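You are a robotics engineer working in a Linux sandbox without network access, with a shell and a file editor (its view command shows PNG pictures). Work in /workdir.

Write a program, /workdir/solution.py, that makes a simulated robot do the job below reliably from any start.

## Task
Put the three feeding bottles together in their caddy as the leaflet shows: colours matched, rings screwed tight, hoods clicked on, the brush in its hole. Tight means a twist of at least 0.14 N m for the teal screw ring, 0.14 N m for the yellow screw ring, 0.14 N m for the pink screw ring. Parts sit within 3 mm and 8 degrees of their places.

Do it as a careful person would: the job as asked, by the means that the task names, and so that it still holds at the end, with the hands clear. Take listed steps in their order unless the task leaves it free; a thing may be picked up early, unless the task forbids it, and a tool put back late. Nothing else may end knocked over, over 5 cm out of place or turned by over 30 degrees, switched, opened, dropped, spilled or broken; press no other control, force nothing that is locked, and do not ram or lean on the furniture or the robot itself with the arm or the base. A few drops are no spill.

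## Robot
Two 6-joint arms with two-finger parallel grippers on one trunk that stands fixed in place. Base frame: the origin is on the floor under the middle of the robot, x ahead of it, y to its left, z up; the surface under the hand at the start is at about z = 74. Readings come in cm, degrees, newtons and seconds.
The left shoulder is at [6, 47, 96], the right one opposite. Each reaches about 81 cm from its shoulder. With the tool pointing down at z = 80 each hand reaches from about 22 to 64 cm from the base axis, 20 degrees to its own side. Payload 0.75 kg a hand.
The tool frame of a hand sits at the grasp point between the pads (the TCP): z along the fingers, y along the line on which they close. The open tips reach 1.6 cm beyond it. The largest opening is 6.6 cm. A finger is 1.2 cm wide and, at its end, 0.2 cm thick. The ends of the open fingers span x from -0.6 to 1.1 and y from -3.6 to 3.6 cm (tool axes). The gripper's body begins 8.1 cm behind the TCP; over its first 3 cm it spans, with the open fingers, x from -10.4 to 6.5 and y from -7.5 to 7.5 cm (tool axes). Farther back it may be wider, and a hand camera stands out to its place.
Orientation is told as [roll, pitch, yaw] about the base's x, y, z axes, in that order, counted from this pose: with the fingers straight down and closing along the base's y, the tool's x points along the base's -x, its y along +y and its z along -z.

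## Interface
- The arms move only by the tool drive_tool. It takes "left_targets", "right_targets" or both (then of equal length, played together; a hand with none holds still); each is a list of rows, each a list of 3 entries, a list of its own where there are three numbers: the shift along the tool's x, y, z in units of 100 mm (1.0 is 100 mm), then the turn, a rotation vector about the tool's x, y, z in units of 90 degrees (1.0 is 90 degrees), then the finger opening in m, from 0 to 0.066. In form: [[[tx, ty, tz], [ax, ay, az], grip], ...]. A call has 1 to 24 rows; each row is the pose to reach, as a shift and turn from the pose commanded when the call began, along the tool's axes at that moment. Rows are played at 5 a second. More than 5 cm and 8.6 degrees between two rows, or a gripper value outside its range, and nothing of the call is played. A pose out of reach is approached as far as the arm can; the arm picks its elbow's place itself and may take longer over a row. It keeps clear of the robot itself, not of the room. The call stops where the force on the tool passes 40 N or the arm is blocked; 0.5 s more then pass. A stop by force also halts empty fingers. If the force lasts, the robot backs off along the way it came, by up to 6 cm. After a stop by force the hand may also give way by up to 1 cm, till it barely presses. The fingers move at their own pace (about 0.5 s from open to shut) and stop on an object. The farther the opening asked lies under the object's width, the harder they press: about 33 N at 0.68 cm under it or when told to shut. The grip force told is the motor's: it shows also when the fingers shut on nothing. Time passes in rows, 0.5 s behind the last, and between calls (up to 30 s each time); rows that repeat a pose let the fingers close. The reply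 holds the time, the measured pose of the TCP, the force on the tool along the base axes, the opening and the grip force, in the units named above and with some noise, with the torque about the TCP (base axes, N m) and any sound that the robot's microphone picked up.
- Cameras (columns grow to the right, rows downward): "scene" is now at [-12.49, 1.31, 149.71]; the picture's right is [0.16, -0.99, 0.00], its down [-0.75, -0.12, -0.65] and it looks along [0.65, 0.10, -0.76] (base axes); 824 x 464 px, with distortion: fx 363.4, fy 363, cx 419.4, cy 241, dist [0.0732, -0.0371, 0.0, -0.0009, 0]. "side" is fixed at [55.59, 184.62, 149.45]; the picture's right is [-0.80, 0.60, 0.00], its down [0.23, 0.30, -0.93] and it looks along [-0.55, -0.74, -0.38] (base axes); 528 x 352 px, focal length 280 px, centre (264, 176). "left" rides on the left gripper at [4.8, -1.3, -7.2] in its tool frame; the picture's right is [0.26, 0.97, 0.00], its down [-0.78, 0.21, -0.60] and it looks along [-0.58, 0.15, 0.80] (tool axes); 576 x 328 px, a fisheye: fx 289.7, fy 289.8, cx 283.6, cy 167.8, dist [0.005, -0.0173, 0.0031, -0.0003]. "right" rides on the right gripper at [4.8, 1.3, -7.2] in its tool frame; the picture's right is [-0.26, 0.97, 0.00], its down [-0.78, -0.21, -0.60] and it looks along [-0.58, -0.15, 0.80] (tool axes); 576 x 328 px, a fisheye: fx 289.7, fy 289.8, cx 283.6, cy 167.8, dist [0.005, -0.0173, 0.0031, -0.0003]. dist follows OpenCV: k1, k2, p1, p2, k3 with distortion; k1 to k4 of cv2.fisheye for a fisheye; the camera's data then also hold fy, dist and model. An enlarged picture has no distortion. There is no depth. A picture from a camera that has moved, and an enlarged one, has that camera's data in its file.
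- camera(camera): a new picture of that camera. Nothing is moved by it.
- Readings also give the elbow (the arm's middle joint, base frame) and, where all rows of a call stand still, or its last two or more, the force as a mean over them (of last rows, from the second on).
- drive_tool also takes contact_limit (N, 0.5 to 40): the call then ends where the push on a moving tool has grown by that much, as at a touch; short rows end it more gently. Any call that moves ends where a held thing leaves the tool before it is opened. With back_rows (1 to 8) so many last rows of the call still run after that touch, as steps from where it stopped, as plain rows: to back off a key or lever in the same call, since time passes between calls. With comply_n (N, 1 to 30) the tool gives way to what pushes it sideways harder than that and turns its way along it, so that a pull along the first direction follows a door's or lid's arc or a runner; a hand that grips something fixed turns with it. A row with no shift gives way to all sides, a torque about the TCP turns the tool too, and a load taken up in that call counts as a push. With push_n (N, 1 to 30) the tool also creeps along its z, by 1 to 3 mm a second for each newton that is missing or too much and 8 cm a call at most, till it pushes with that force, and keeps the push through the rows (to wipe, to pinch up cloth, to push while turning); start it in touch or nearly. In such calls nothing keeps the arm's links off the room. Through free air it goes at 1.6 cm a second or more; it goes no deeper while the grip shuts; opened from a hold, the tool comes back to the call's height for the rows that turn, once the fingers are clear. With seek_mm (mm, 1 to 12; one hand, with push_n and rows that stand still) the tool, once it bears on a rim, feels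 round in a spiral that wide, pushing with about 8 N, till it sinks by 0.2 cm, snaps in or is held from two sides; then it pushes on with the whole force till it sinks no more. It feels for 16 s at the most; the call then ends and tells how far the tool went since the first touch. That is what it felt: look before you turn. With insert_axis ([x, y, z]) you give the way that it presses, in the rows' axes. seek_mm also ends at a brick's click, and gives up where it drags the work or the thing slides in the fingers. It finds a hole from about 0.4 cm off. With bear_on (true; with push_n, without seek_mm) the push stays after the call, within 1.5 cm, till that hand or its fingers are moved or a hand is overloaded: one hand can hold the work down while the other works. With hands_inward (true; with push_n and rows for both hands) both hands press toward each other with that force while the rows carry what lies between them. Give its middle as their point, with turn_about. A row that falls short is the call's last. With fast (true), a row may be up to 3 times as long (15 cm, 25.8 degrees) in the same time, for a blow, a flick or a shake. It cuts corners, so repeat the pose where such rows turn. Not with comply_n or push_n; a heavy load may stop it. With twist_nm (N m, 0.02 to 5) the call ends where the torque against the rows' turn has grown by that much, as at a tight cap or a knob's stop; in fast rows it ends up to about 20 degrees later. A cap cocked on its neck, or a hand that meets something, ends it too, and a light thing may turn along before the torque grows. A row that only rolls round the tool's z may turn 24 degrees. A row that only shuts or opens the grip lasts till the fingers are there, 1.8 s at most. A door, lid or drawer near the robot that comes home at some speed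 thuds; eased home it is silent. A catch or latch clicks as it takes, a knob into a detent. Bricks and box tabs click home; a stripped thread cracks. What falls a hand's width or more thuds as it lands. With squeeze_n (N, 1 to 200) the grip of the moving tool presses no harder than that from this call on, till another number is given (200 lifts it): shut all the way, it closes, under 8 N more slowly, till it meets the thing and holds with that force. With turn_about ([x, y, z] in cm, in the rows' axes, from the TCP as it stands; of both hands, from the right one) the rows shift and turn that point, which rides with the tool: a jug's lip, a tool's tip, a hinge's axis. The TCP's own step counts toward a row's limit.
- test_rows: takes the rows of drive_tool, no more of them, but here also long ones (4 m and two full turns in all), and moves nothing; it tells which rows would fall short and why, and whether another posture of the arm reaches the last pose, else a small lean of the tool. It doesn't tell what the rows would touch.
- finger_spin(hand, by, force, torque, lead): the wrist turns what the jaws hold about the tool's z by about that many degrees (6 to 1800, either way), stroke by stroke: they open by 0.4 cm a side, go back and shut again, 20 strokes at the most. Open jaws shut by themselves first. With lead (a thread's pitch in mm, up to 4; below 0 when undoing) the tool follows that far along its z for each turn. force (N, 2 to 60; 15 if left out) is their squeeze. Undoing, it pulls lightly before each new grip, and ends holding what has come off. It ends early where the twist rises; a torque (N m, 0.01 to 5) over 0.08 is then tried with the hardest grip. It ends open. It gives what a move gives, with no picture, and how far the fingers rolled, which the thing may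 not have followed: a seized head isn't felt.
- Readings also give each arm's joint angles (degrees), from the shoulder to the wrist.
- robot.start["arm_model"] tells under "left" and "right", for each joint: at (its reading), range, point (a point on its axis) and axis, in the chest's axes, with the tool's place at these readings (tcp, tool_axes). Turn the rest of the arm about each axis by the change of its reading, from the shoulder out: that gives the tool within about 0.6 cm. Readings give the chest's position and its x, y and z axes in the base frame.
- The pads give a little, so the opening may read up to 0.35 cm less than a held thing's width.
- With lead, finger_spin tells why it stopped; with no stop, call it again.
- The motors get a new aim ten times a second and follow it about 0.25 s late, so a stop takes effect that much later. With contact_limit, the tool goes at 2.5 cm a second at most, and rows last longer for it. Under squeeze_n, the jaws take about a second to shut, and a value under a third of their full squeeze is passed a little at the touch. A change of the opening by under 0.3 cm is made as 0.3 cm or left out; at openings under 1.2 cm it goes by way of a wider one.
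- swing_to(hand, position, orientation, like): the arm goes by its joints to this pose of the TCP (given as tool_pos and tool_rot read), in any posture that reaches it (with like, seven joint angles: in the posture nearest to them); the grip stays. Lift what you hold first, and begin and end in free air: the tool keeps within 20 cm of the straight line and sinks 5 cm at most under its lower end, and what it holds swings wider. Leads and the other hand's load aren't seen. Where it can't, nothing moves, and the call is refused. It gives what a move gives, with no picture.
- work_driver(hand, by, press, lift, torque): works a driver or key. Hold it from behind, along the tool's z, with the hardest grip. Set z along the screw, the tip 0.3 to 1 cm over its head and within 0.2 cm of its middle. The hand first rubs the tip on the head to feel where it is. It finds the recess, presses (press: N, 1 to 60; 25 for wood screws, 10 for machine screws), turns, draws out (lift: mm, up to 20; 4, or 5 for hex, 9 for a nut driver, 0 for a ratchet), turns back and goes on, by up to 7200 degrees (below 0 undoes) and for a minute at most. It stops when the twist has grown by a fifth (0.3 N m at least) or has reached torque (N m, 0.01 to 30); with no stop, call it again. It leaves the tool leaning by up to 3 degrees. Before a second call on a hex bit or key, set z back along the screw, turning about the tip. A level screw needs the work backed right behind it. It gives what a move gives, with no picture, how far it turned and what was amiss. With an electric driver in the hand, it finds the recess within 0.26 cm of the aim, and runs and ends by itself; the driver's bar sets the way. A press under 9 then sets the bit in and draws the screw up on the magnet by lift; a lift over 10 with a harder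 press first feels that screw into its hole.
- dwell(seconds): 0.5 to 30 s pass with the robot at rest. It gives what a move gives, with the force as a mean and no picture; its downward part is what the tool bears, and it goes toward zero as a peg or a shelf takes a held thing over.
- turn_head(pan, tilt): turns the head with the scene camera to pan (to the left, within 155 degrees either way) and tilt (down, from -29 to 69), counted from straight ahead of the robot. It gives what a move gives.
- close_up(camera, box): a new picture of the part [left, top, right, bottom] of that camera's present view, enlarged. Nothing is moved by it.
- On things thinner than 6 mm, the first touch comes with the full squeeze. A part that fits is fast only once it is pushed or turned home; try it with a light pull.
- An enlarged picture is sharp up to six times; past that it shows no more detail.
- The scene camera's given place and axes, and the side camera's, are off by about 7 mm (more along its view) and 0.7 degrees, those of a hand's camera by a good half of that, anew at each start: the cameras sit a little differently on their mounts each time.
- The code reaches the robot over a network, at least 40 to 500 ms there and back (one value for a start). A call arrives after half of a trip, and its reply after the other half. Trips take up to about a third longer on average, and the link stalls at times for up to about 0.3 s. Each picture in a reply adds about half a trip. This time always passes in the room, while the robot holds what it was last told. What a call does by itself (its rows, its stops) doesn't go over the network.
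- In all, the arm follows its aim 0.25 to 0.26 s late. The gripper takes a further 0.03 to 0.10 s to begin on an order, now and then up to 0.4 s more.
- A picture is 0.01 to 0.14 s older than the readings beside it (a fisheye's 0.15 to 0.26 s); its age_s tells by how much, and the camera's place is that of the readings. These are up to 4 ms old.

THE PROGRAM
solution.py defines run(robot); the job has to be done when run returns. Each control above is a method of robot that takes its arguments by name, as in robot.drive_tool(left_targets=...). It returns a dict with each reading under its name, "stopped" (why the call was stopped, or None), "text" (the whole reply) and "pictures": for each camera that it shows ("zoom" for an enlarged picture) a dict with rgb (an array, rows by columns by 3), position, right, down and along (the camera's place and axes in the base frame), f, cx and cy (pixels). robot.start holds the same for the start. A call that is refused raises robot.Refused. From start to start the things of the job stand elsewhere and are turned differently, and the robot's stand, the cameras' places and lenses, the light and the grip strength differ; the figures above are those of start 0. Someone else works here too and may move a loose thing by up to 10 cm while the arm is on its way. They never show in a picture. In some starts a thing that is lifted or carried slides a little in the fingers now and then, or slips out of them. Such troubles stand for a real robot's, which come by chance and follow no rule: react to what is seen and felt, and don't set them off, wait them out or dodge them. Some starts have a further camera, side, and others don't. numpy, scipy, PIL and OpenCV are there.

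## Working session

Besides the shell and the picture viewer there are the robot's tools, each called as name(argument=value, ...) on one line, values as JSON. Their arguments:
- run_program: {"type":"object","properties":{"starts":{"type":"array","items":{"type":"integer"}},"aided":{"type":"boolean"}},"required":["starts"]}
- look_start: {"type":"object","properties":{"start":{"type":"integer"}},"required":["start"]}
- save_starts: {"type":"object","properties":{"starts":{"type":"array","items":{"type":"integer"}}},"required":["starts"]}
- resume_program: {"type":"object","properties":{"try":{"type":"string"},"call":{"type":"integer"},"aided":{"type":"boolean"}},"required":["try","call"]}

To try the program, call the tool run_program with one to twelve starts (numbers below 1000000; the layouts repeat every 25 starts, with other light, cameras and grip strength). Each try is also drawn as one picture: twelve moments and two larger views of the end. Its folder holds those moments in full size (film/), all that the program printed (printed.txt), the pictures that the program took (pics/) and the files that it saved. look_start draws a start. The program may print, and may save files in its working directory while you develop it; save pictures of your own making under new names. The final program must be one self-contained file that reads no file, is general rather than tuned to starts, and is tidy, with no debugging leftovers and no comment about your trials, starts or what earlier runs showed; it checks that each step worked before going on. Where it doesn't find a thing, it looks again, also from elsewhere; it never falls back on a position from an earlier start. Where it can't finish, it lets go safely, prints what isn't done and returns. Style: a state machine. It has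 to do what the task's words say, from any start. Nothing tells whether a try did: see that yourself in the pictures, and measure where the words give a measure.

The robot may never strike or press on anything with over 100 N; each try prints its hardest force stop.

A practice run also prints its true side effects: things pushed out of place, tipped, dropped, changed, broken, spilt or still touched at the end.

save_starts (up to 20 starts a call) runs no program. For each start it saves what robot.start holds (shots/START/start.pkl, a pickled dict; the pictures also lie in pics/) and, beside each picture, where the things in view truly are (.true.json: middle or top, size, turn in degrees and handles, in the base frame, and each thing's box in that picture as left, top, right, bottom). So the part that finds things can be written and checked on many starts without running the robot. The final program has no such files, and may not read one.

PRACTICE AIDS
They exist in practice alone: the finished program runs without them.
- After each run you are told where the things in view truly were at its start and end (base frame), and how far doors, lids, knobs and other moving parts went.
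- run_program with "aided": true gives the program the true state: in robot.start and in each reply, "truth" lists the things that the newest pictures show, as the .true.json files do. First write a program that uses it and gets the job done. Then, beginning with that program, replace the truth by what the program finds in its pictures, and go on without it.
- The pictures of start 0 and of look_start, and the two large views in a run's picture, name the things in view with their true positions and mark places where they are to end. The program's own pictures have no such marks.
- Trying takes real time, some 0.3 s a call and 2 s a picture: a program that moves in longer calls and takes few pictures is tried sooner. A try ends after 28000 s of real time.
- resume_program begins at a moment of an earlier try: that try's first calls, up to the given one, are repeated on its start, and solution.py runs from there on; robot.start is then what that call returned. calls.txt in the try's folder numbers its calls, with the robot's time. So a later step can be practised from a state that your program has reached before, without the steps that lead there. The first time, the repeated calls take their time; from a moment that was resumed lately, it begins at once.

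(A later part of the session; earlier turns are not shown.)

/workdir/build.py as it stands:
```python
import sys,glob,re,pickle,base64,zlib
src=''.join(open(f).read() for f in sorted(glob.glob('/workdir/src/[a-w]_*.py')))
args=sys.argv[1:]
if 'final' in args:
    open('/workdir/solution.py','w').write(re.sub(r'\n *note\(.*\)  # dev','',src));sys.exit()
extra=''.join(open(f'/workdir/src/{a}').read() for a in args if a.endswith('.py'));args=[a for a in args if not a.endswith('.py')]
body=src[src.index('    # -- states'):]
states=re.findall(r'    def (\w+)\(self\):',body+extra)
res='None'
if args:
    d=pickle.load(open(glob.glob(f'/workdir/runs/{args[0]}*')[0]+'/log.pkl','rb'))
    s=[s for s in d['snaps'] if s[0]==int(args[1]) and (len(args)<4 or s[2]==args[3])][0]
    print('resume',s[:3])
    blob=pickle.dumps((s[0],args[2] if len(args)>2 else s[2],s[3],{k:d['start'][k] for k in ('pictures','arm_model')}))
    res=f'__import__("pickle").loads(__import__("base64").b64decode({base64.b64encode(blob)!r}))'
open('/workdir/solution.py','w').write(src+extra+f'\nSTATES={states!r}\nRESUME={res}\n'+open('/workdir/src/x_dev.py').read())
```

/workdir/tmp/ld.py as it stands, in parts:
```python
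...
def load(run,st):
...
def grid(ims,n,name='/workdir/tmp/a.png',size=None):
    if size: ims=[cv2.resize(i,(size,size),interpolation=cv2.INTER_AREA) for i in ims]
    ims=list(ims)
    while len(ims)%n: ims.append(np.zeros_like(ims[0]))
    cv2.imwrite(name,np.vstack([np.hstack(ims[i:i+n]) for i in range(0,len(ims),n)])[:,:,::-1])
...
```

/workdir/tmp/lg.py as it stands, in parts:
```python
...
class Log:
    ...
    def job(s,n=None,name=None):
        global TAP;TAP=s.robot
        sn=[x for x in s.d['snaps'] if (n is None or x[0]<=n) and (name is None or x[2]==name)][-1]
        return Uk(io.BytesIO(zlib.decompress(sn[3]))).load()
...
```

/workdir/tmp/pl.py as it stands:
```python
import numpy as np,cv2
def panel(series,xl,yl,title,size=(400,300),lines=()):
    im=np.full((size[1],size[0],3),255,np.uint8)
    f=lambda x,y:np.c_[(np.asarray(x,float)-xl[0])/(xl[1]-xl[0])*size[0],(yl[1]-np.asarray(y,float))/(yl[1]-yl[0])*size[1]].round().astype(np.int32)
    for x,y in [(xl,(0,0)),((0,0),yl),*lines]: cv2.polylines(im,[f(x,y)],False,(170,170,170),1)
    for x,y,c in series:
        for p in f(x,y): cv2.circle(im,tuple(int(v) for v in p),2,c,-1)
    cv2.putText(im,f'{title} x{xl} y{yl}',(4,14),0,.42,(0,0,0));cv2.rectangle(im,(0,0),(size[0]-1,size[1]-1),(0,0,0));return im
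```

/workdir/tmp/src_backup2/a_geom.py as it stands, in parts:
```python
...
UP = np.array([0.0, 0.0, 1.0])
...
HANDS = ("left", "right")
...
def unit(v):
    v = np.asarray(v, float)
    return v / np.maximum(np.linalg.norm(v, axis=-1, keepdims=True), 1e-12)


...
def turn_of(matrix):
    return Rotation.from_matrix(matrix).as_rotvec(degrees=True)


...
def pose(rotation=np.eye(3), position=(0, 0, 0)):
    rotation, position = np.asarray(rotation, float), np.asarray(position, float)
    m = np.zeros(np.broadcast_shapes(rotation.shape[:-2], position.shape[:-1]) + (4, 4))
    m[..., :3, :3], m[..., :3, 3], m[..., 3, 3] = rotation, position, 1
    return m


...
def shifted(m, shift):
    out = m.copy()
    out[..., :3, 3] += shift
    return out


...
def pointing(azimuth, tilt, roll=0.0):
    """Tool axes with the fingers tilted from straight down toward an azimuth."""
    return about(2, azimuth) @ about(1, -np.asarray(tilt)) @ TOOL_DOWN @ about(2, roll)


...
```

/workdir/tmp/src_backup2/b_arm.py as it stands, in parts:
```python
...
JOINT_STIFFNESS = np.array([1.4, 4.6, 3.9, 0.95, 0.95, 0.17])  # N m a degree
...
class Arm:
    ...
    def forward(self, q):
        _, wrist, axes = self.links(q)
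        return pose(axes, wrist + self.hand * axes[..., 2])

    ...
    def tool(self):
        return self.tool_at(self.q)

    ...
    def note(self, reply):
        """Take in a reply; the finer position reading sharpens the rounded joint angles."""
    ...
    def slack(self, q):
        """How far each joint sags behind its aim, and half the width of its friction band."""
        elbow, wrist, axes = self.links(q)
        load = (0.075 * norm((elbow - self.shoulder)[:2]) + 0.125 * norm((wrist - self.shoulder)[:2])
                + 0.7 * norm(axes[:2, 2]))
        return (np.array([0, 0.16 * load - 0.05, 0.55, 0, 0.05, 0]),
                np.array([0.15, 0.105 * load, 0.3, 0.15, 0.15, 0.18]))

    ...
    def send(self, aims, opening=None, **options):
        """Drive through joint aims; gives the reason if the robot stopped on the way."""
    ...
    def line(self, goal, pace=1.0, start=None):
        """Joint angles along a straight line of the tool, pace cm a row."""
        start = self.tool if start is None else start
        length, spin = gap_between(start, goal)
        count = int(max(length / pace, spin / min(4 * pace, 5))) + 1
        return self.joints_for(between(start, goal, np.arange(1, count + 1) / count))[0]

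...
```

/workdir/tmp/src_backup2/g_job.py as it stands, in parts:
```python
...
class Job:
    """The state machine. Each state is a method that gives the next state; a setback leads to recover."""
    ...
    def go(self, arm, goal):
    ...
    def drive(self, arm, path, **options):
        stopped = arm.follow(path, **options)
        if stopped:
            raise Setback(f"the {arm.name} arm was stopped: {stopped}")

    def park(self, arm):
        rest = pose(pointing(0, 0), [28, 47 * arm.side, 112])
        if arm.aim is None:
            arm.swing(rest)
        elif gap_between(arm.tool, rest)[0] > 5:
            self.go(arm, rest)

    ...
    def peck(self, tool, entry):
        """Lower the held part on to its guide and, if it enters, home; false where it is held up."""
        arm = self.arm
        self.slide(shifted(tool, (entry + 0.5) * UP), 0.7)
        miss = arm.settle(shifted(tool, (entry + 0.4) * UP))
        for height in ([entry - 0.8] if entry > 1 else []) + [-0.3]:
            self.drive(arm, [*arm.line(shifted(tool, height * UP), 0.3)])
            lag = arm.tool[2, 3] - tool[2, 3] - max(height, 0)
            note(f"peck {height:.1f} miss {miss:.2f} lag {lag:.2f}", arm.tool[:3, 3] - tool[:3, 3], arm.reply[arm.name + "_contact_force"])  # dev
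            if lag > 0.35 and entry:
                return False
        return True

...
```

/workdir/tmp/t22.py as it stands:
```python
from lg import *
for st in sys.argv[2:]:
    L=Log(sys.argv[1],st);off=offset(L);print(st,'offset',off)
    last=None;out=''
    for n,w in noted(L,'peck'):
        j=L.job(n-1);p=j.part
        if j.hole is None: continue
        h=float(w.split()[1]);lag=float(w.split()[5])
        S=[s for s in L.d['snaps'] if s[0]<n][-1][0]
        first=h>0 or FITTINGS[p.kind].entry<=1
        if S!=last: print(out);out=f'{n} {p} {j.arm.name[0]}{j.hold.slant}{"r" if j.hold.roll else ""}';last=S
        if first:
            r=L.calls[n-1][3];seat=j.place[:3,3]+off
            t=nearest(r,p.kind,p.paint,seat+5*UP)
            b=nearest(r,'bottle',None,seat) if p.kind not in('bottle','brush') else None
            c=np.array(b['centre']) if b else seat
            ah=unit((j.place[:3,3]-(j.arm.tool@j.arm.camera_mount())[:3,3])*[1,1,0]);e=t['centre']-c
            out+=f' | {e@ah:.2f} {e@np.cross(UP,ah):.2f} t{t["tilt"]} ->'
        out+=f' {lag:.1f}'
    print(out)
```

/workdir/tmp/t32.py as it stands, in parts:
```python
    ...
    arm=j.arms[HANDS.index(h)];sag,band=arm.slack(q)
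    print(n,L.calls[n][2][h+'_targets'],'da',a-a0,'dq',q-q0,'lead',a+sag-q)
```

```bash
cd /workdir/tmp; export OMP_NUM_THREADS=1 OPENBLAS_NUM_THREADS=1; python3 t22.py 18 0 1 2 3 | grep -v "vent\|^$" | cut -c1-330; cat t21.py; python3 t21.py 18 1 2>&1 | head -50 | cut -c1-200
```

```text
0 offset [ 0.26 -0.2  -0.05]
207 teal bottle l35 | -0.10 0.06 t1 -> 0.2 -0.0
236 yellow bottle l25 | -0.15 0.13 t0 -> 0.1 -0.0
272 pink bottle l45 | -0.04 0.00 t1 -> -0.2 0.2
404 tan teat r25 | -0.08 0.06 t2 -> 0.8 | 0.14 0.01 t2 -> 0.7 | -0.29 0.12 t1 -> 0.7 | -0.10 0.35 t1 -> 0.6 | -0.06 -0.08 t1 -> 0.3 -0.1
453 tan teat l25 | 0.05 -0.08 t2 -> 0.4 | 0.14 -0.03 t1 -> 0.1 -0.1
495 tan teat l35 | -0.15 -0.13 t5 -> 0.7 | 0.00 0.00 t2 -> 0.4 | -0.22 -0.06 t8 -> 0.3 0.6 | -0.55 0.31 t17 -> 0.2 0.2
544 teal ring r45 | -0.14 0.03 t1 -> 0.1 -0.1
710 yellow ring r25 | 0.07 -0.07 t1 -> 0.1 0.0
855 pink ring r25 | 0.02 -0.14 t1 -> 0.2 0.3
987 yellow hood r25 | 0.06 0.22 t1 -> 0.7 | 0.35 0.09 t3 -> 0.6 | -0.22 0.06 t4 -> 0.8 | -0.09 0.35 t5 -> 0.3 | 0.08 -0.21 t6 -> 0.6 | 0.63 0.11 t5 -> 0.5 | -0.28 -0.02 t7 -> 0.9 | 0.30 -0.27 t7 -> 0.4 | -0.10 0.49 t7 -> 0.9 | 0.48 0.38 t7 -> 0.7 | -0.06 -0.22 t7 -> 0.8
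1083 yellow hood l25 | -0.35 0.09 t3 -> 0.2
1128 pink hood r25 | -0.02 0.14 t1 -> 0.5 | 0.20 0.10 t1 -> 0.6 | -0.28 -0.04 t3 -> 0.2
1 offset [ 0.24  0.2  -0.08]
200 teal bottle l35 | -0.13 0.05 t1 -> 0.1 -0.1
233 yellow bottle l25 | -0.16 0.12 t1 -> -0.1 -0.1
265 pink bottle l55 | -0.10 -0.09 t1 -> -0.1 0.1
425 tan teat r45 | -0.31 0.07 t7 -> 0.7 | -0.17 0.10 t3 -> 0.4 | -0.58 -0.00 t3 -> 0.5 | -0.70 0.18 t14 -> 0.7 | -0.60 -0.23 t11 -> 0.3 0.1
472 tan teat l35 | -0.04 -0.14 t7 -> 0.3 0.5 | -0.09 -0.05 t2 -> -0.1 -0.2
504 tan teat l25 | -0.22 0.01 t2 -> 0.4 | 0.04 -0.09 t2 -> 0.4 | -0.31 -0.03 t5 -> 0.3 0.5 | -0.40 0.15 t12 -> 0.5 | -0.36 -0.16 t11 -> 0.7 | 0.05 0.13 t12 -> 0.7 | -0.81 -0.14 t10 -> 0.3 0.3
611 teal ring l25 | -0.14 0.04 t0 -> 0.1 -0.1
740 yellow ring l35 | -0.09 -0.04 t1 -> 0.1 -0.2
907 pink ring r35 | -0.07 -0.31 t1 -> 0.7 | 0.16 -0.33 t1 -> 0.7 | -0.27 -0.07 t3 -> 0.2 0.0
1112 teal hood l25 | -0.14 0.27 t1 -> 0.1
1156 yellow hood r55 | -0.17 0.11 t1 -> 0.8 | 0.28 0.06 t1 -> 0.1
1204 pink hood r35 | -0.19 -0.12 t1 -> 0.1
1269 orange brush r35 | -0.17 -0.14 t1 -> 0.1 -0.0
2 offset [-0.14  0.04 -0.02]
202 teal bottle l35 | -0.06 0.08 t0 -> -0.0 -0.1
268 yellow bottle r65 | 0.50 0.06 t5 -> 0.1 0.6 | 0.60 0.07 t6 -> 0.1 0.6 | 0.09 0.11 t6 -> 0.7 | 0.37 0.25 t12 -> 0.5 | 0.31 -0.06 t14 -> 0.5 | 0.77 0.29 t15 -> 0.4 | -0.10 -0.01 t15 -> 0.5 | 0.54 -0.34 t18 -> 0.3 1.2 | -0.05 0.40 t29 -> 0.2 1.1 | 0.36 0.35 t35 -> 0.1 0.8 | -0.25 -0.43 t41 -> 0.3 1.2
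399 yellow bottle r55 | 0.14 -0.33 t2 -> -0.2 0.4 | 0.37 -0.18 t2 -> -0.4 0.4 | -0.14 -0.18 t3 -> 0.3 0.4 | 0.08 -0.12 t2 -> 0.3 0.4 | 0.02 -0.41 t2 -> 0.1 0.4 | 0.51 0.00 t3 -> -0.0 0.4 | -0.27 -0.35 t3 -> 0.1 0.3 | 0.41 -0.49 t3 -> 1.1 | -0.10 0.02 t2 -> 1.0 | 0.59 0.39 t3 -> 0.2 0.4 | -0.12 -0.59 t3 -> 1.1
533 yellow bottle r35 | 0.00 0.00 t0 -> 0.1 0.0
564 pink bottle r55 | -0.06 -0.20 t1 -> 0.2 0.2
748 tan teat r35 | -9.21 -1.54 t112 -> 0.3 0.6 | -9.16 -1.45 t112 -> 0.4 | -9.24 -1.40 t112 -> 0.1 0.3
819 tan teat r25 | -0.31 -0.18 t3 -> 0.1 0.2
890 tan teat l65r | -0.71 -0.59 t4 -> 0.6 | -0.40 -0.19 t4 -> 0.5 | -0.70 0.01 t4 -> 0.6 | -0.61 -0.39 t4 -> 0.4 | -0.51 -0.69 t4 -> 0.3 0.5 | -0.10 0.00 t6 -> -0.0 0.2
3 offset [ 0.19  0.33 -0.16]
179 teal bottle l35 | -0.13 -0.06 t0 -> 0.1 -0.1
212 yellow bottle l65 | -0.30 0.05 t2 -> 0.2 0.1
246 pink bottle l55 | 0.05 0.10 t1 -> 0.3 0.1
457 tan teat r35r | 0.01 0.10 t5 -> 0.5 | 0.33 0.26 t2 -> 0.5 | -0.09 0.11 t2 -> 0.5 | 0.03 0.30 t10 -> 0.6 | 0.20 -0.02 t8 -> 0.1 -0.1
514 tan teat l25 | -0.17 -0.10 t2 -> 0.8 | 0.10 -0.17 t2 -> 0.8 | -0.40 -0.11 t1 -> 0.5 | -0.32 0.16 t3 -> 0.5 | -0.34 -0.42 t6 -> 0.5 | 0.19 -0.13 t1 -> 0.4 | -0.76 -0.08 t2 -> 0.5 | -0.07 -0.50 t12 -> 0.5 | -0.32 0.16 t1 -> 0.0 0.3
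600 tan teat l25 | -0.28 -0.12 t3 -> 0.6 | -0.01 -0.22 t2 -> 0.3 0.6 | -0.32 -0.03 t5 -> 0.5 | -0.66 0.26 t16 -> 0.2 0.4 | -0.68 -0.19 t16 -> 0.5 | -0.34 0.29 t14 -> 0.4 | -1.16 0.16 t11 -> 0.3 0.5 | -0.51 -0.33 t24 -> 0.8 | -1.23 0.34 t23 -> 0.2 0.2
767 yellow ring r55 | -0.15 -0.16 t6 -> -0.1 0.2
962 pink ring r35 | 0.28 -0.30 t1 -> 0.6 | 0.25 -0.16 t3 -> 0.6 | -0.24 -0.20 t3 -> 0.8 | 0.05 0.08 t3 -> 0.1 0.0
from lg import *
def thing(r,name):
    t=[t for t in r.get('truth',[]) if t['name']==name]; return t[0] if t else None
for st in sys.argv[2:]:
    L=Log(sys.argv[1],st);ring=None
    for line in L.d['notes']:
        n=int(line[1:].split()[0]);w=line.split('] ',1)[1]
        if w.startswith('STATE screw'): ring=w.split()[2];tot=0;last=None;out=[]
        if w.startswith('screw '): hd=w
        if w.startswith('stroke'):
            def rel(n):
                r=L.calls[n][3];a,b=thing(r,ring+' screw ring'),thing(r,ring+' feeding bottle')
                return None if not(a and b) else a['yaw']-b['yaw']
            if last is None: last=rel(n-1)
            x=rel(n)
            if x is not None and last is not None: tot+=(last-x+20)%360-20;last=x
            ww=w.split();out.append(f"{tot:.0f}:{ww[5]}/{w.split('defl [')[1].split(']')[0].split()[-1]}/{w.split('off [')[1].split(']')[0].split()[-1]}")
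        if w.startswith('screwed'): print(st,ring,hd,w,'\n   ',' '.join(out))
1 teal screw left 20 0 25 screwed 0 True 
    19:0.09/-0.16/-0.07 139:0.08/0.28/-0.33 257:0.1/0.03/-0.39 378:0.09/0.47/-0.26 495:0.08/0.32/-0.19 608:0.05/0.27/-0.84 623:0.16/-0.39/-1.01 622:0.15/0.01/-0.62 623:0.14/-0.49/-0.22 622:0.19/-0.19/
1 yellow screw left 30 0 16 screwed 1 True 
    74:0.07/-0.03/-0.05 151:0.1/0.53/-0.28 226:0.1/0.49/-0.13 302:0.07/0.04/-0.17 377:0.08/0.6/-0.27 454:0.07/0.36/-0.22 528:0.1/0.82/-0.23 602:0.1/0.57/-0.42 679:0.08/0.43/-0.14 721:0.22/0.29/-0.62 7
1 pink screw right 40 0 15 screwed 2 True 
    70:0.12/0.01/-0.18 142:0.1/-0.44/-0.14 212:0.09/-0.38/-0.23 281:0.07/-0.33/-0.23 349:0.11/-1.17/-0.23 416:0.12/-1.42/-0.37 485:0.09/-0.46/-0.17 553:0.09/-0.91/-0.34 621:0.08/-1.05/-0.37 689:0.1/-0
```

```bash
cd /workdir/tmp; export OMP_NUM_THREADS=1 OPENBLAS_NUM_THREADS=1; cat > t34.py <<'E'
from lg import *
from pl import *
def jac(arm,q):
    T=arm.forward(q+np.r_[np.zeros((1,6)),.01*np.eye(6)])
    return np.c_[(T[1:,:3,3]-T[0,:3,3])/100,np.radians(turn_of(T[1:,:3,:3]@T[0,:3,:3].T))]/np.radians(.01)
ims=[];X=[]
for st in range(4):
    L=Log(18,st);j=L.job(name='choose');A=[a for a in L.d['aims'] if not a[4]];S=L.d['snaps'];sn=np.array([s[0] for s in S])
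    for (n0,h0,a0,q0,_),(n,h,a,q,r) in zip(A,A[1:]):
        if h!=h0 or n!=n0+1: continue
        state=S[np.searchsorted(sn,n)-1][2];k=L.calls[n][2][h+'_targets']
        if k>1 or state not in('take',): continue
        arm=j.arms[HANDS.index(h)];sag,band=arm.slack(q);rp=L.calls[n][3]
        tau=-jac(arm,q)@np.r_[rp[h+'_contact_force'],rp[h+'_torque']]/JOINT_STIFFNESS
        X.append(np.r_[a+sag-q,tau,q-q0,band,a-a0])
X=np.array(X)
for jn in (0,1,2,4):
    m=X[:,12+jn];th=.12
    ims.append(panel([(X[s,jn],X[s,6+jn],c) for s,c in((abs(m)<=th,(150,150,150)),(m>th,(255,0,0)),(m<-th,(0,0,255)))],(-1.6,1.6),(-1.6,1.6),f'j{jn} lead vs wrench lead',size=(450,450),lines=[((-2,2),(-2,2))]))
grid(ims,4)
E
python3 t34.py
```

```text
(no output)
```

View /workdir/tmp/a.png

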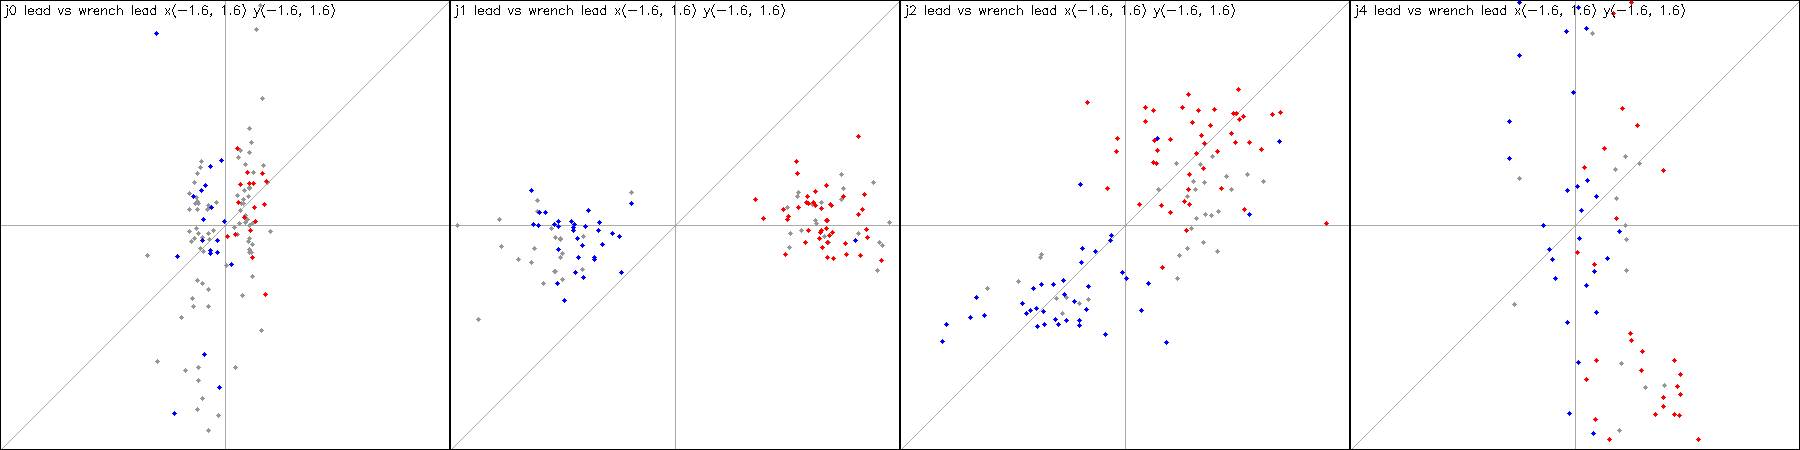

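```bash
cd /workdir/tmp; export OMP_NUM_THREADS=1 OPENBLAS_NUM_THREADS=1; cat > t35.py <<'E'
from lg import *
from pl import *
D=pickle.load(open('fr.pkl','rb'));L=Log(18,1);j=L.job(name='choose');ims=[]
for jn in (1,2,4,0):
  for kk in (1,2):
    X=[]
    for st,h,rows in D:
        arm=j.arms[HANDS.index(h)]
        for n,k,state,dq,lead,band,q,da in rows:
            if state not in('take','lower','release') or (k==1)!=(kk==1) or k==4: continue
            if abs(dq[jn])<.2 and jn or abs(dq[jn])<.1: continue
            X.append((dq[jn],lead[jn],da[jn],k,st*2+(h=='left')))
    X=np.array(X);lim=2 if kk==1 else 8
    cols=[(255,0,0),(0,0,255),(0,160,0),(200,0,200),(255,140,0),(0,180,180),(0,0,0),(140,140,140)]
    ims.append(panel([(X[X[:,4]==c,0],X[X[:,4]==c,1],cols[c]) for c in range(8)],(-lim,lim),(-1.8,1.8),f'j{jn} k{kk} dq vs lead',size=(420,400)))
grid(ims[0::2]+ims[1::2],4)
E
python3 t35.py
```

```text
(no output)
```

View /workdir/tmp/a.png

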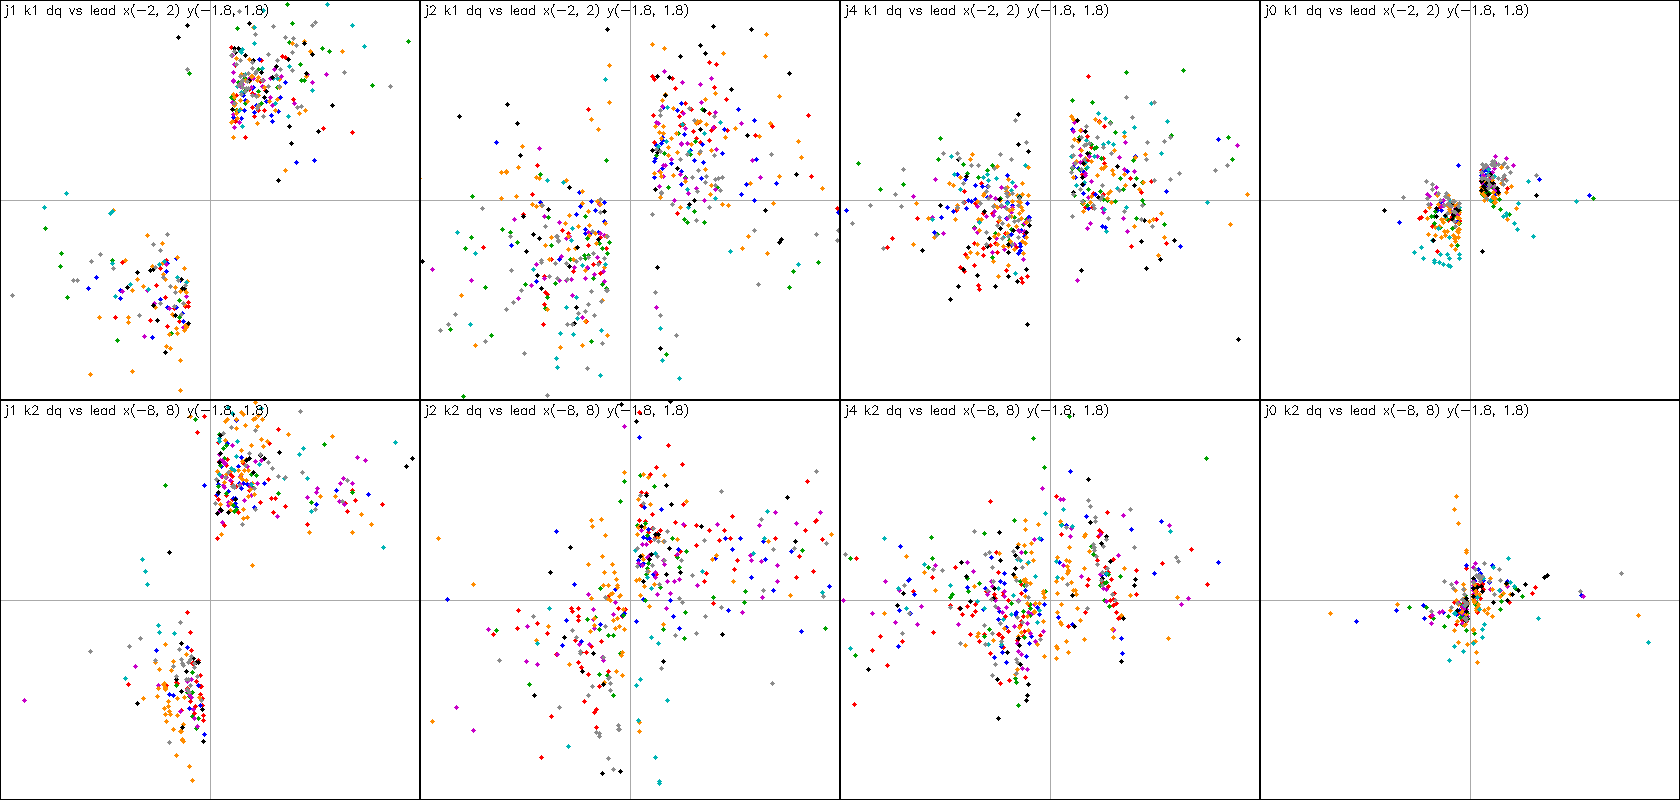

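```bash
cd /workdir/tmp; export OMP_NUM_THREADS=1 OPENBLAS_NUM_THREADS=1; cat > t36.py <<'E'
from lg import *
from pl import *
D=pickle.load(open('fr.pkl','rb'));L=Log(18,1);j=L.job(name='choose');ims=[];X=[]
for st,h,rows in D:
    arm=j.arms[HANDS.index(h)];Y=[]
    for n,k,state,dq,lead,band,q,da in rows:
        if state not in('take','release','inspect','carry') or k==4: continue
        if min(abs(dq[[1,2,4]]))<.3: continue
        e=lead-np.sign(dq)*band
        if state in('inspect','carry'): continue
        T0,T1=arm.forward(q),arm.forward(q+e);out=unit((T0[:3,3]-arm.shoulder)*[1,1,0])
        Y.append(np.r_[e,(T1-T0)[:3,3]@out,(T1-T0)[2,3],e[1]+e[2]+e[4],q,st*2+(h=='left'),n])
    X+=Y
X=np.array(X);print(len(X));print(np.corrcoef(X[:,:9].T));print(X[:,:9].std(0),X[:,:9].mean(0))
cols=[(255,0,0),(0,0,255),(0,160,0),(200,0,200),(255,140,0),(0,180,180),(0,0,0),(140,140,140)]
P=lambda a,b,xl,yl,t:panel([(X[X[:,15]==c,a],X[X[:,15]==c,b],cols[c]) for c in range(8)],xl,yl,t,size=(420,400))
grid([P(2,4,(-1.2,1.2),(-1.2,1.2),'e2 e4'),P(1,2,(-1.2,1.2),(-1.2,1.2),'e1 e2'),P(3,5,(-1.2,1.2),(-1.2,1.2),'e3 e5'),P(6,7,(-1,1),(-1,1),'out z'),P(11,2,(30,130),(-1.2,1.2),'q2 e2'),P(13,4,(10,110),(-1.2,1.2),'q4 e4'),P(16,2,(150,1300),(-1.2,1.2),'n e2'),P(10,1,(-10,70),(-1.2,1.2),'q1 e1')],4)
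E
python3 t36.py
```

```text
153
[[ 1.   -0.02  0.09 -0.38  0.03  0.4  -0.11 -0.    0.09]
 [-0.02  1.   -0.56  0.19  0.51 -0.15 -0.15 -0.78  0.68]
 [ 0.09 -0.56  1.   -0.06 -0.66  0.01 -0.59  0.02  0.01]
 [-0.38  0.19 -0.06  1.    0.02 -0.71 -0.06 -0.17  0.12]
 [ 0.03  0.51 -0.66  0.02  1.    0.01 -0.06 -0.14  0.56]
 [ 0.4  -0.15  0.01 -0.71  0.01  1.    0.08  0.17 -0.11]
 [-0.11 -0.15 -0.59 -0.06 -0.06  0.08  1.    0.49 -0.75]
 [-0.   -0.78  0.02 -0.17 -0.14  0.17  0.49  1.   -0.73]
 [ 0.09  0.68  0.01  0.12  0.56 -0.11 -0.75 -0.73  1.  ]]
[0.13 0.31 0.37 0.37 0.3  0.4  0.13 0.22 0.38] [ 0.01  0.17 -0.04 -0.03  0.2   0.12 -0.08 -0.1   0.32]
```

View /workdir/tmp/a.png

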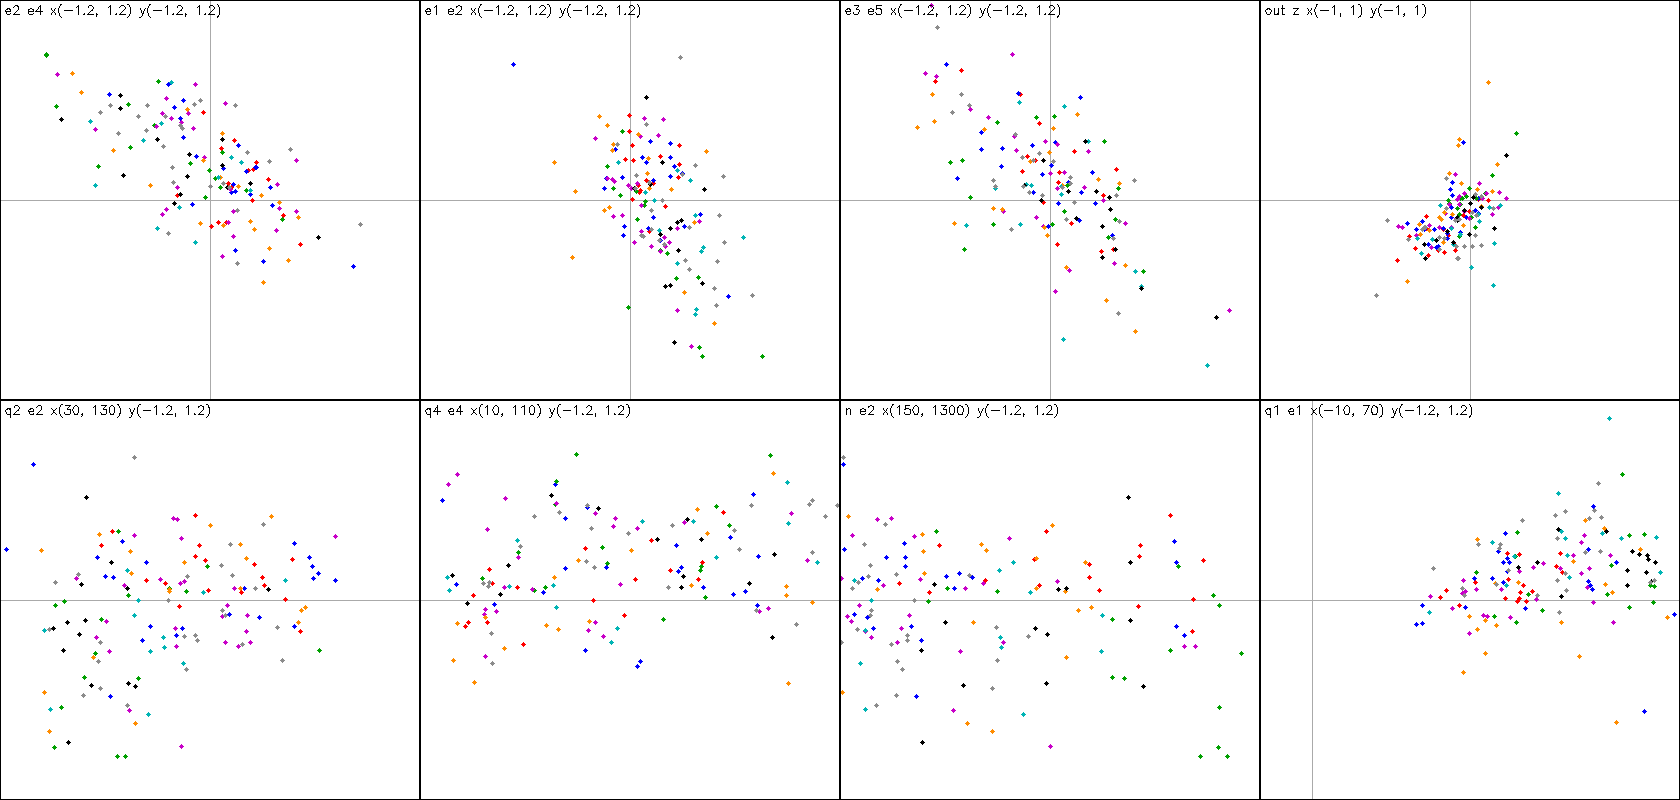

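```bash
cd /workdir && cat src/x_base.py; cat > src/x_noise.py <<'E'


def begin(self):
    arm = self.arms[0]
    for a in self.arms: self.park(a)
    goal = pose(pointing(-40, 30), [52, 8, 104])
    self.go(arm, goal)
    def show(tag):
        print(tag, (arm.tool[:3, 3] - goal[:3, 3]).round(2), turn_of(arm.tool[:3, :3] @ goal[:3, :3].T).round(2), (arm.aim + arm.slack(arm.q)[0] - arm.q).round(2))
    show('arrive')
    for k in (1, 1, 1, 1, 1, 1, 3, 3, 3, 3, 10, 10):
        arm.send([arm.aim] * k); show(f'zero{k}')
    arm.note(self.robot.dwell(seconds=2)); show('dwell')
    for reps in (0, 3):
        for i in range(6):
            self.arm = arm
            self.drive(arm, arm.line(shifted(goal, 2 * UP), 0.7))
            p = list(arm.line(goal, 0.4))
            self.drive(arm, p + [p[-1]] * reps); show(f'down{reps}')
Job.begin = begin
E
python3 build.py x_noise.py
```

```text
import numpy as np, cv2, pickle, time
from scipy.spatial.transform import Rotation as Rot
R0=np.diag([-1.,1,-1])
def rpy2R(r): return Rot.from_euler('xyz',r,degrees=True).as_matrix()@R0
def R2rpy(R): return Rot.from_matrix(R@R0).as_euler('xyz',degrees=True)
def ori(az,tilt,roll=0,lean=0):
    return Rot.from_euler('z',az,degrees=True).as_matrix()@Rot.from_euler('y',-tilt,degrees=True).as_matrix()@Rot.from_euler('x',lean,degrees=True).as_matrix()@R0@Rot.from_euler('z',roll,degrees=True).as_matrix()
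J=[0,1,3,4,5,6]
def fk(m,q):
    R=np.eye(3);t=np.zeros(3);ax=[];pt=[]
    for j,a in zip(J,q):
        w=np.array(m['axis'][j]);w/=np.linalg.norm(w);p=np.array(m['point'][j])+[0,0,96]
        ax.append(R@w);pt.append(R@p+t)
        Q=Rot.from_rotvec(w*np.radians(a-m['at'][j])).as_matrix()
        t=t+R@(p-Q@p);R=R@Q
    return R@(np.array(m['tcp'])+[0,0,96])+t,R@np.array(m['tool_axes']).T,np.array(ax),np.array(pt)
def ik(m,p,R,q):
    q=np.array(q,float)
    for i in range(8):
        p1,R1,ax,pt=fk(m,q)
        Jm=np.r_[np.cross(ax,p1-pt).T,ax.T]
        q+=np.degrees(np.linalg.solve(Jm,np.r_[p-p1,Rot.from_matrix(R@R1.T).as_rotvec()]))
    return q
```

run_program(starts=[1])

```text
start 1: the program ran to its end; ended at 63 s after 40 calls; force stops 0; side effects: none; picture: runs/019_start1/film.png
truly, at the start (base frame, cm): teal feeding bottle middle [49.6, 29.4, 80.4], turned -151.0 degrees; vent tube middle [43.7, 36.8, 76.3], turned 117.0 degrees; bottle teat middle [38.4, 1.1, 77.0], turned -165.0 degrees; yellow feeding bottle middle [61.2, 39.9, 80.4], turned -54.0 degrees; vent tube middle [35.8, 35.6, 75.8], turned 118.0 degrees; bottle teat middle [50.0, -3.5, 77.0], turned 94.0 degrees; pink feeding bottle middle [45.4, 45.4, 79.4], turned -90.0 degrees; vent tube middle [67.9, 24.7, 76.3], turned -24.0 degrees; bottle teat middle [45.6, 6.1, 77.0], turned -73.0 degrees; teat brush middle [43.5, -8.0, 80.9], turned -90.0 degrees; teal screw ring middle [61.9, -15.9, 76.3], turned 113.0 degrees; teal teat hood middle [45.6, -33.4, 76.7], turned 94.0 degrees; yellow screw ring middle [37.9, -8.6, 76.3], turned 165.0 degrees; yellow teat hood middle [43.2, -17.5, 77.1], turned 68.0 degrees; pink screw ring middle [35.5, 9.4, 76.1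], turned -36.0 degrees; pink teat hood middle [62.1, -30.6, 77.1], turned 88.0 degrees
truly, at the end (base frame, cm): teal feeding bottle middle [49.6, 29.4, 80.4], turned -151.0 degrees; vent tube middle [43.7, 36.8, 76.3], turned 117.0 degrees; bottle teat middle [38.4, 1.1, 77.0], turned -165.0 degrees; yellow feeding bottle middle [61.2, 39.9, 80.4], turned -54.0 degrees; vent tube middle [35.8, 35.6, 75.8], turned 118.0 degrees; bottle teat middle [50.0, -3.5, 77.0], turned 94.0 degrees; pink feeding bottle middle [45.4, 45.4, 79.4], turned -90.0 degrees; vent tube middle [67.9, 24.7, 76.3], turned -24.0 degrees; bottle teat middle [45.6, 6.1, 77.0], turned -73.0 degrees; teat brush middle [43.5, -8.0, 80.9], turned -90.0 degrees; teal screw ring middle [61.9, -15.9, 76.3], turned 113.0 degrees; teal teat hood middle [45.6, -33.4, 76.7], turned 94.0 degrees; yellow screw ring middle [37.9, -8.6, 76.3], turned 165.0 degrees; yellow teat hood middle [43.2, -17.5, 77.1], turned 68.0 degrees; pink screw ring middle [35.5, 9.4, 76.1], turned -36.0 degrees; pink teat hood middle [62.1, -30.6, 77.1], turned 88.0 degrees
arrive [-0.02  0.05 -0.02] [-0.05 -0.06 -0.12] [ 0.2   1.07 -0.73 -0.24  0.15  0.37]
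zero1 [-0.    0.01 -0.05] [ 0.1  -0.13 -0.09] [ 0.12  0.92 -0.51 -0.04  0.03  0.27]
zero1 [-0.    0.   -0.04] [ 0.08 -0.14 -0.1 ] [ 0.12  0.92 -0.5  -0.04  0.04  0.27]
zero1 [-0.    0.   -0.03] [ 0.09 -0.14 -0.1 ] [ 0.12  0.91 -0.46 -0.04  0.    0.27]
zero1 [ 0.01  0.   -0.02] [ 0.07 -0.15 -0.09] [ 0.12  0.91 -0.44 -0.04  0.02  0.27]
zero1 [ 0.01 -0.01 -0.02] [ 0.07 -0.15 -0.1 ] [ 0.12  0.89 -0.41 -0.04  0.01  0.27]
zero1 [ 0.01 -0.02 -0.01] [ 0.05 -0.17 -0.11] [ 0.11  0.89 -0.4  -0.04  0.02  0.27]
zero3 [ 0.02 -0.02 -0.01] [ 0.06 -0.17 -0.1 ] [ 0.11  0.86 -0.35 -0.04 -0.01  0.27]
zero3 [ 0.02 -0.03 -0.01] [ 0.07 -0.15 -0.11] [ 0.11  0.83 -0.3  -0.04 -0.06  0.27]
zero3 [ 0.02 -0.04 -0.01] [ 0.06 -0.16 -0.11] [ 0.1   0.83 -0.29 -0.04 -0.05  0.27]
zero3 [ 0.03 -0.04 -0.01] [ 0.07 -0.15 -0.11] [ 0.11  0.8  -0.24 -0.04 -0.08  0.27]
zero10 [ 0.03 -0.07 -0.01] [ 0.05 -0.17 -0.13] [ 0.09  0.77 -0.19 -0.05 -0.06  0.27]
zero10 [ 0.03 -0.08 -0.02] [ 0.06 -0.15 -0.13] [ 0.08  0.73 -0.15 -0.05 -0.1   0.27]
dwell [ 0.04 -0.09 -0.03] [ 0.05 -0.16 -0.14] [ 0.08  0.71 -0.13 -0.05 -0.07  0.27]
down0 [0.07 0.06 0.06] [-0.13 -0.02  0.11] [-0.04 -0.82  0.33  0.07 -0.11 -0.19]
down0 [0.1  0.07 0.12] [ 0.1  -0.2  -0.07] [ 0.23 -0.89  0.56 -0.04 -0.29  0.37]
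down0 [0.   0.01 0.  ] [-0.05 -0.04  0.02] [ 0.16 -0.78  0.15  0.14 -0.01  0.17]
down0 [-0.   -0.02  0.07] [-0.02 -0.01 -0.15] [ 0.17 -0.89  0.48 -0.25 -0.28  0.37]
down0 [ 0.01 -0.    0.1 ] [ 0.23  0.03 -0.09] [ 0.12 -1.05  0.87 -0.04 -0.7   0.27]
down0 [-0.06 -0.08  0.06] [-0.13  0.09  0.03] [ 0.08 -0.86  0.42  0.05 -0.25  0.07]
down3 [0.05 0.04 0.03] [0.17 0.06 0.05] [ 0.18 -1.04  0.72 -0.05 -0.55  0.17]
down3 [-0.   -0.02  0.16] [ 0.14  0.07 -0.09] [ 0.13 -1.05  0.99  0.17 -0.78  0.27]
down3 [0.01 0.   0.02] [-0.08  0.06 -0.11] [-0.09 -0.88  0.37 -0.04 -0.19  0.37]
down3 [0.02 0.01 0.08] [ 0.17  0.   -0.07] [ 0.14 -0.99  0.71 -0.06 -0.54  0.27]
down3 [ 0.01 -0.04  0.25] [-0.24 -0.04  0.1 ] [ 0.16 -0.85  0.7   0.04 -0.37  0.07]
down3 [ 0.06 -0.04  0.16] [ 0.16 -0.06 -0.24] [ 0.15 -1.15  1.13 -0.13 -0.74  0.47]
calls 40 time 63 cpu 0 views 0
```

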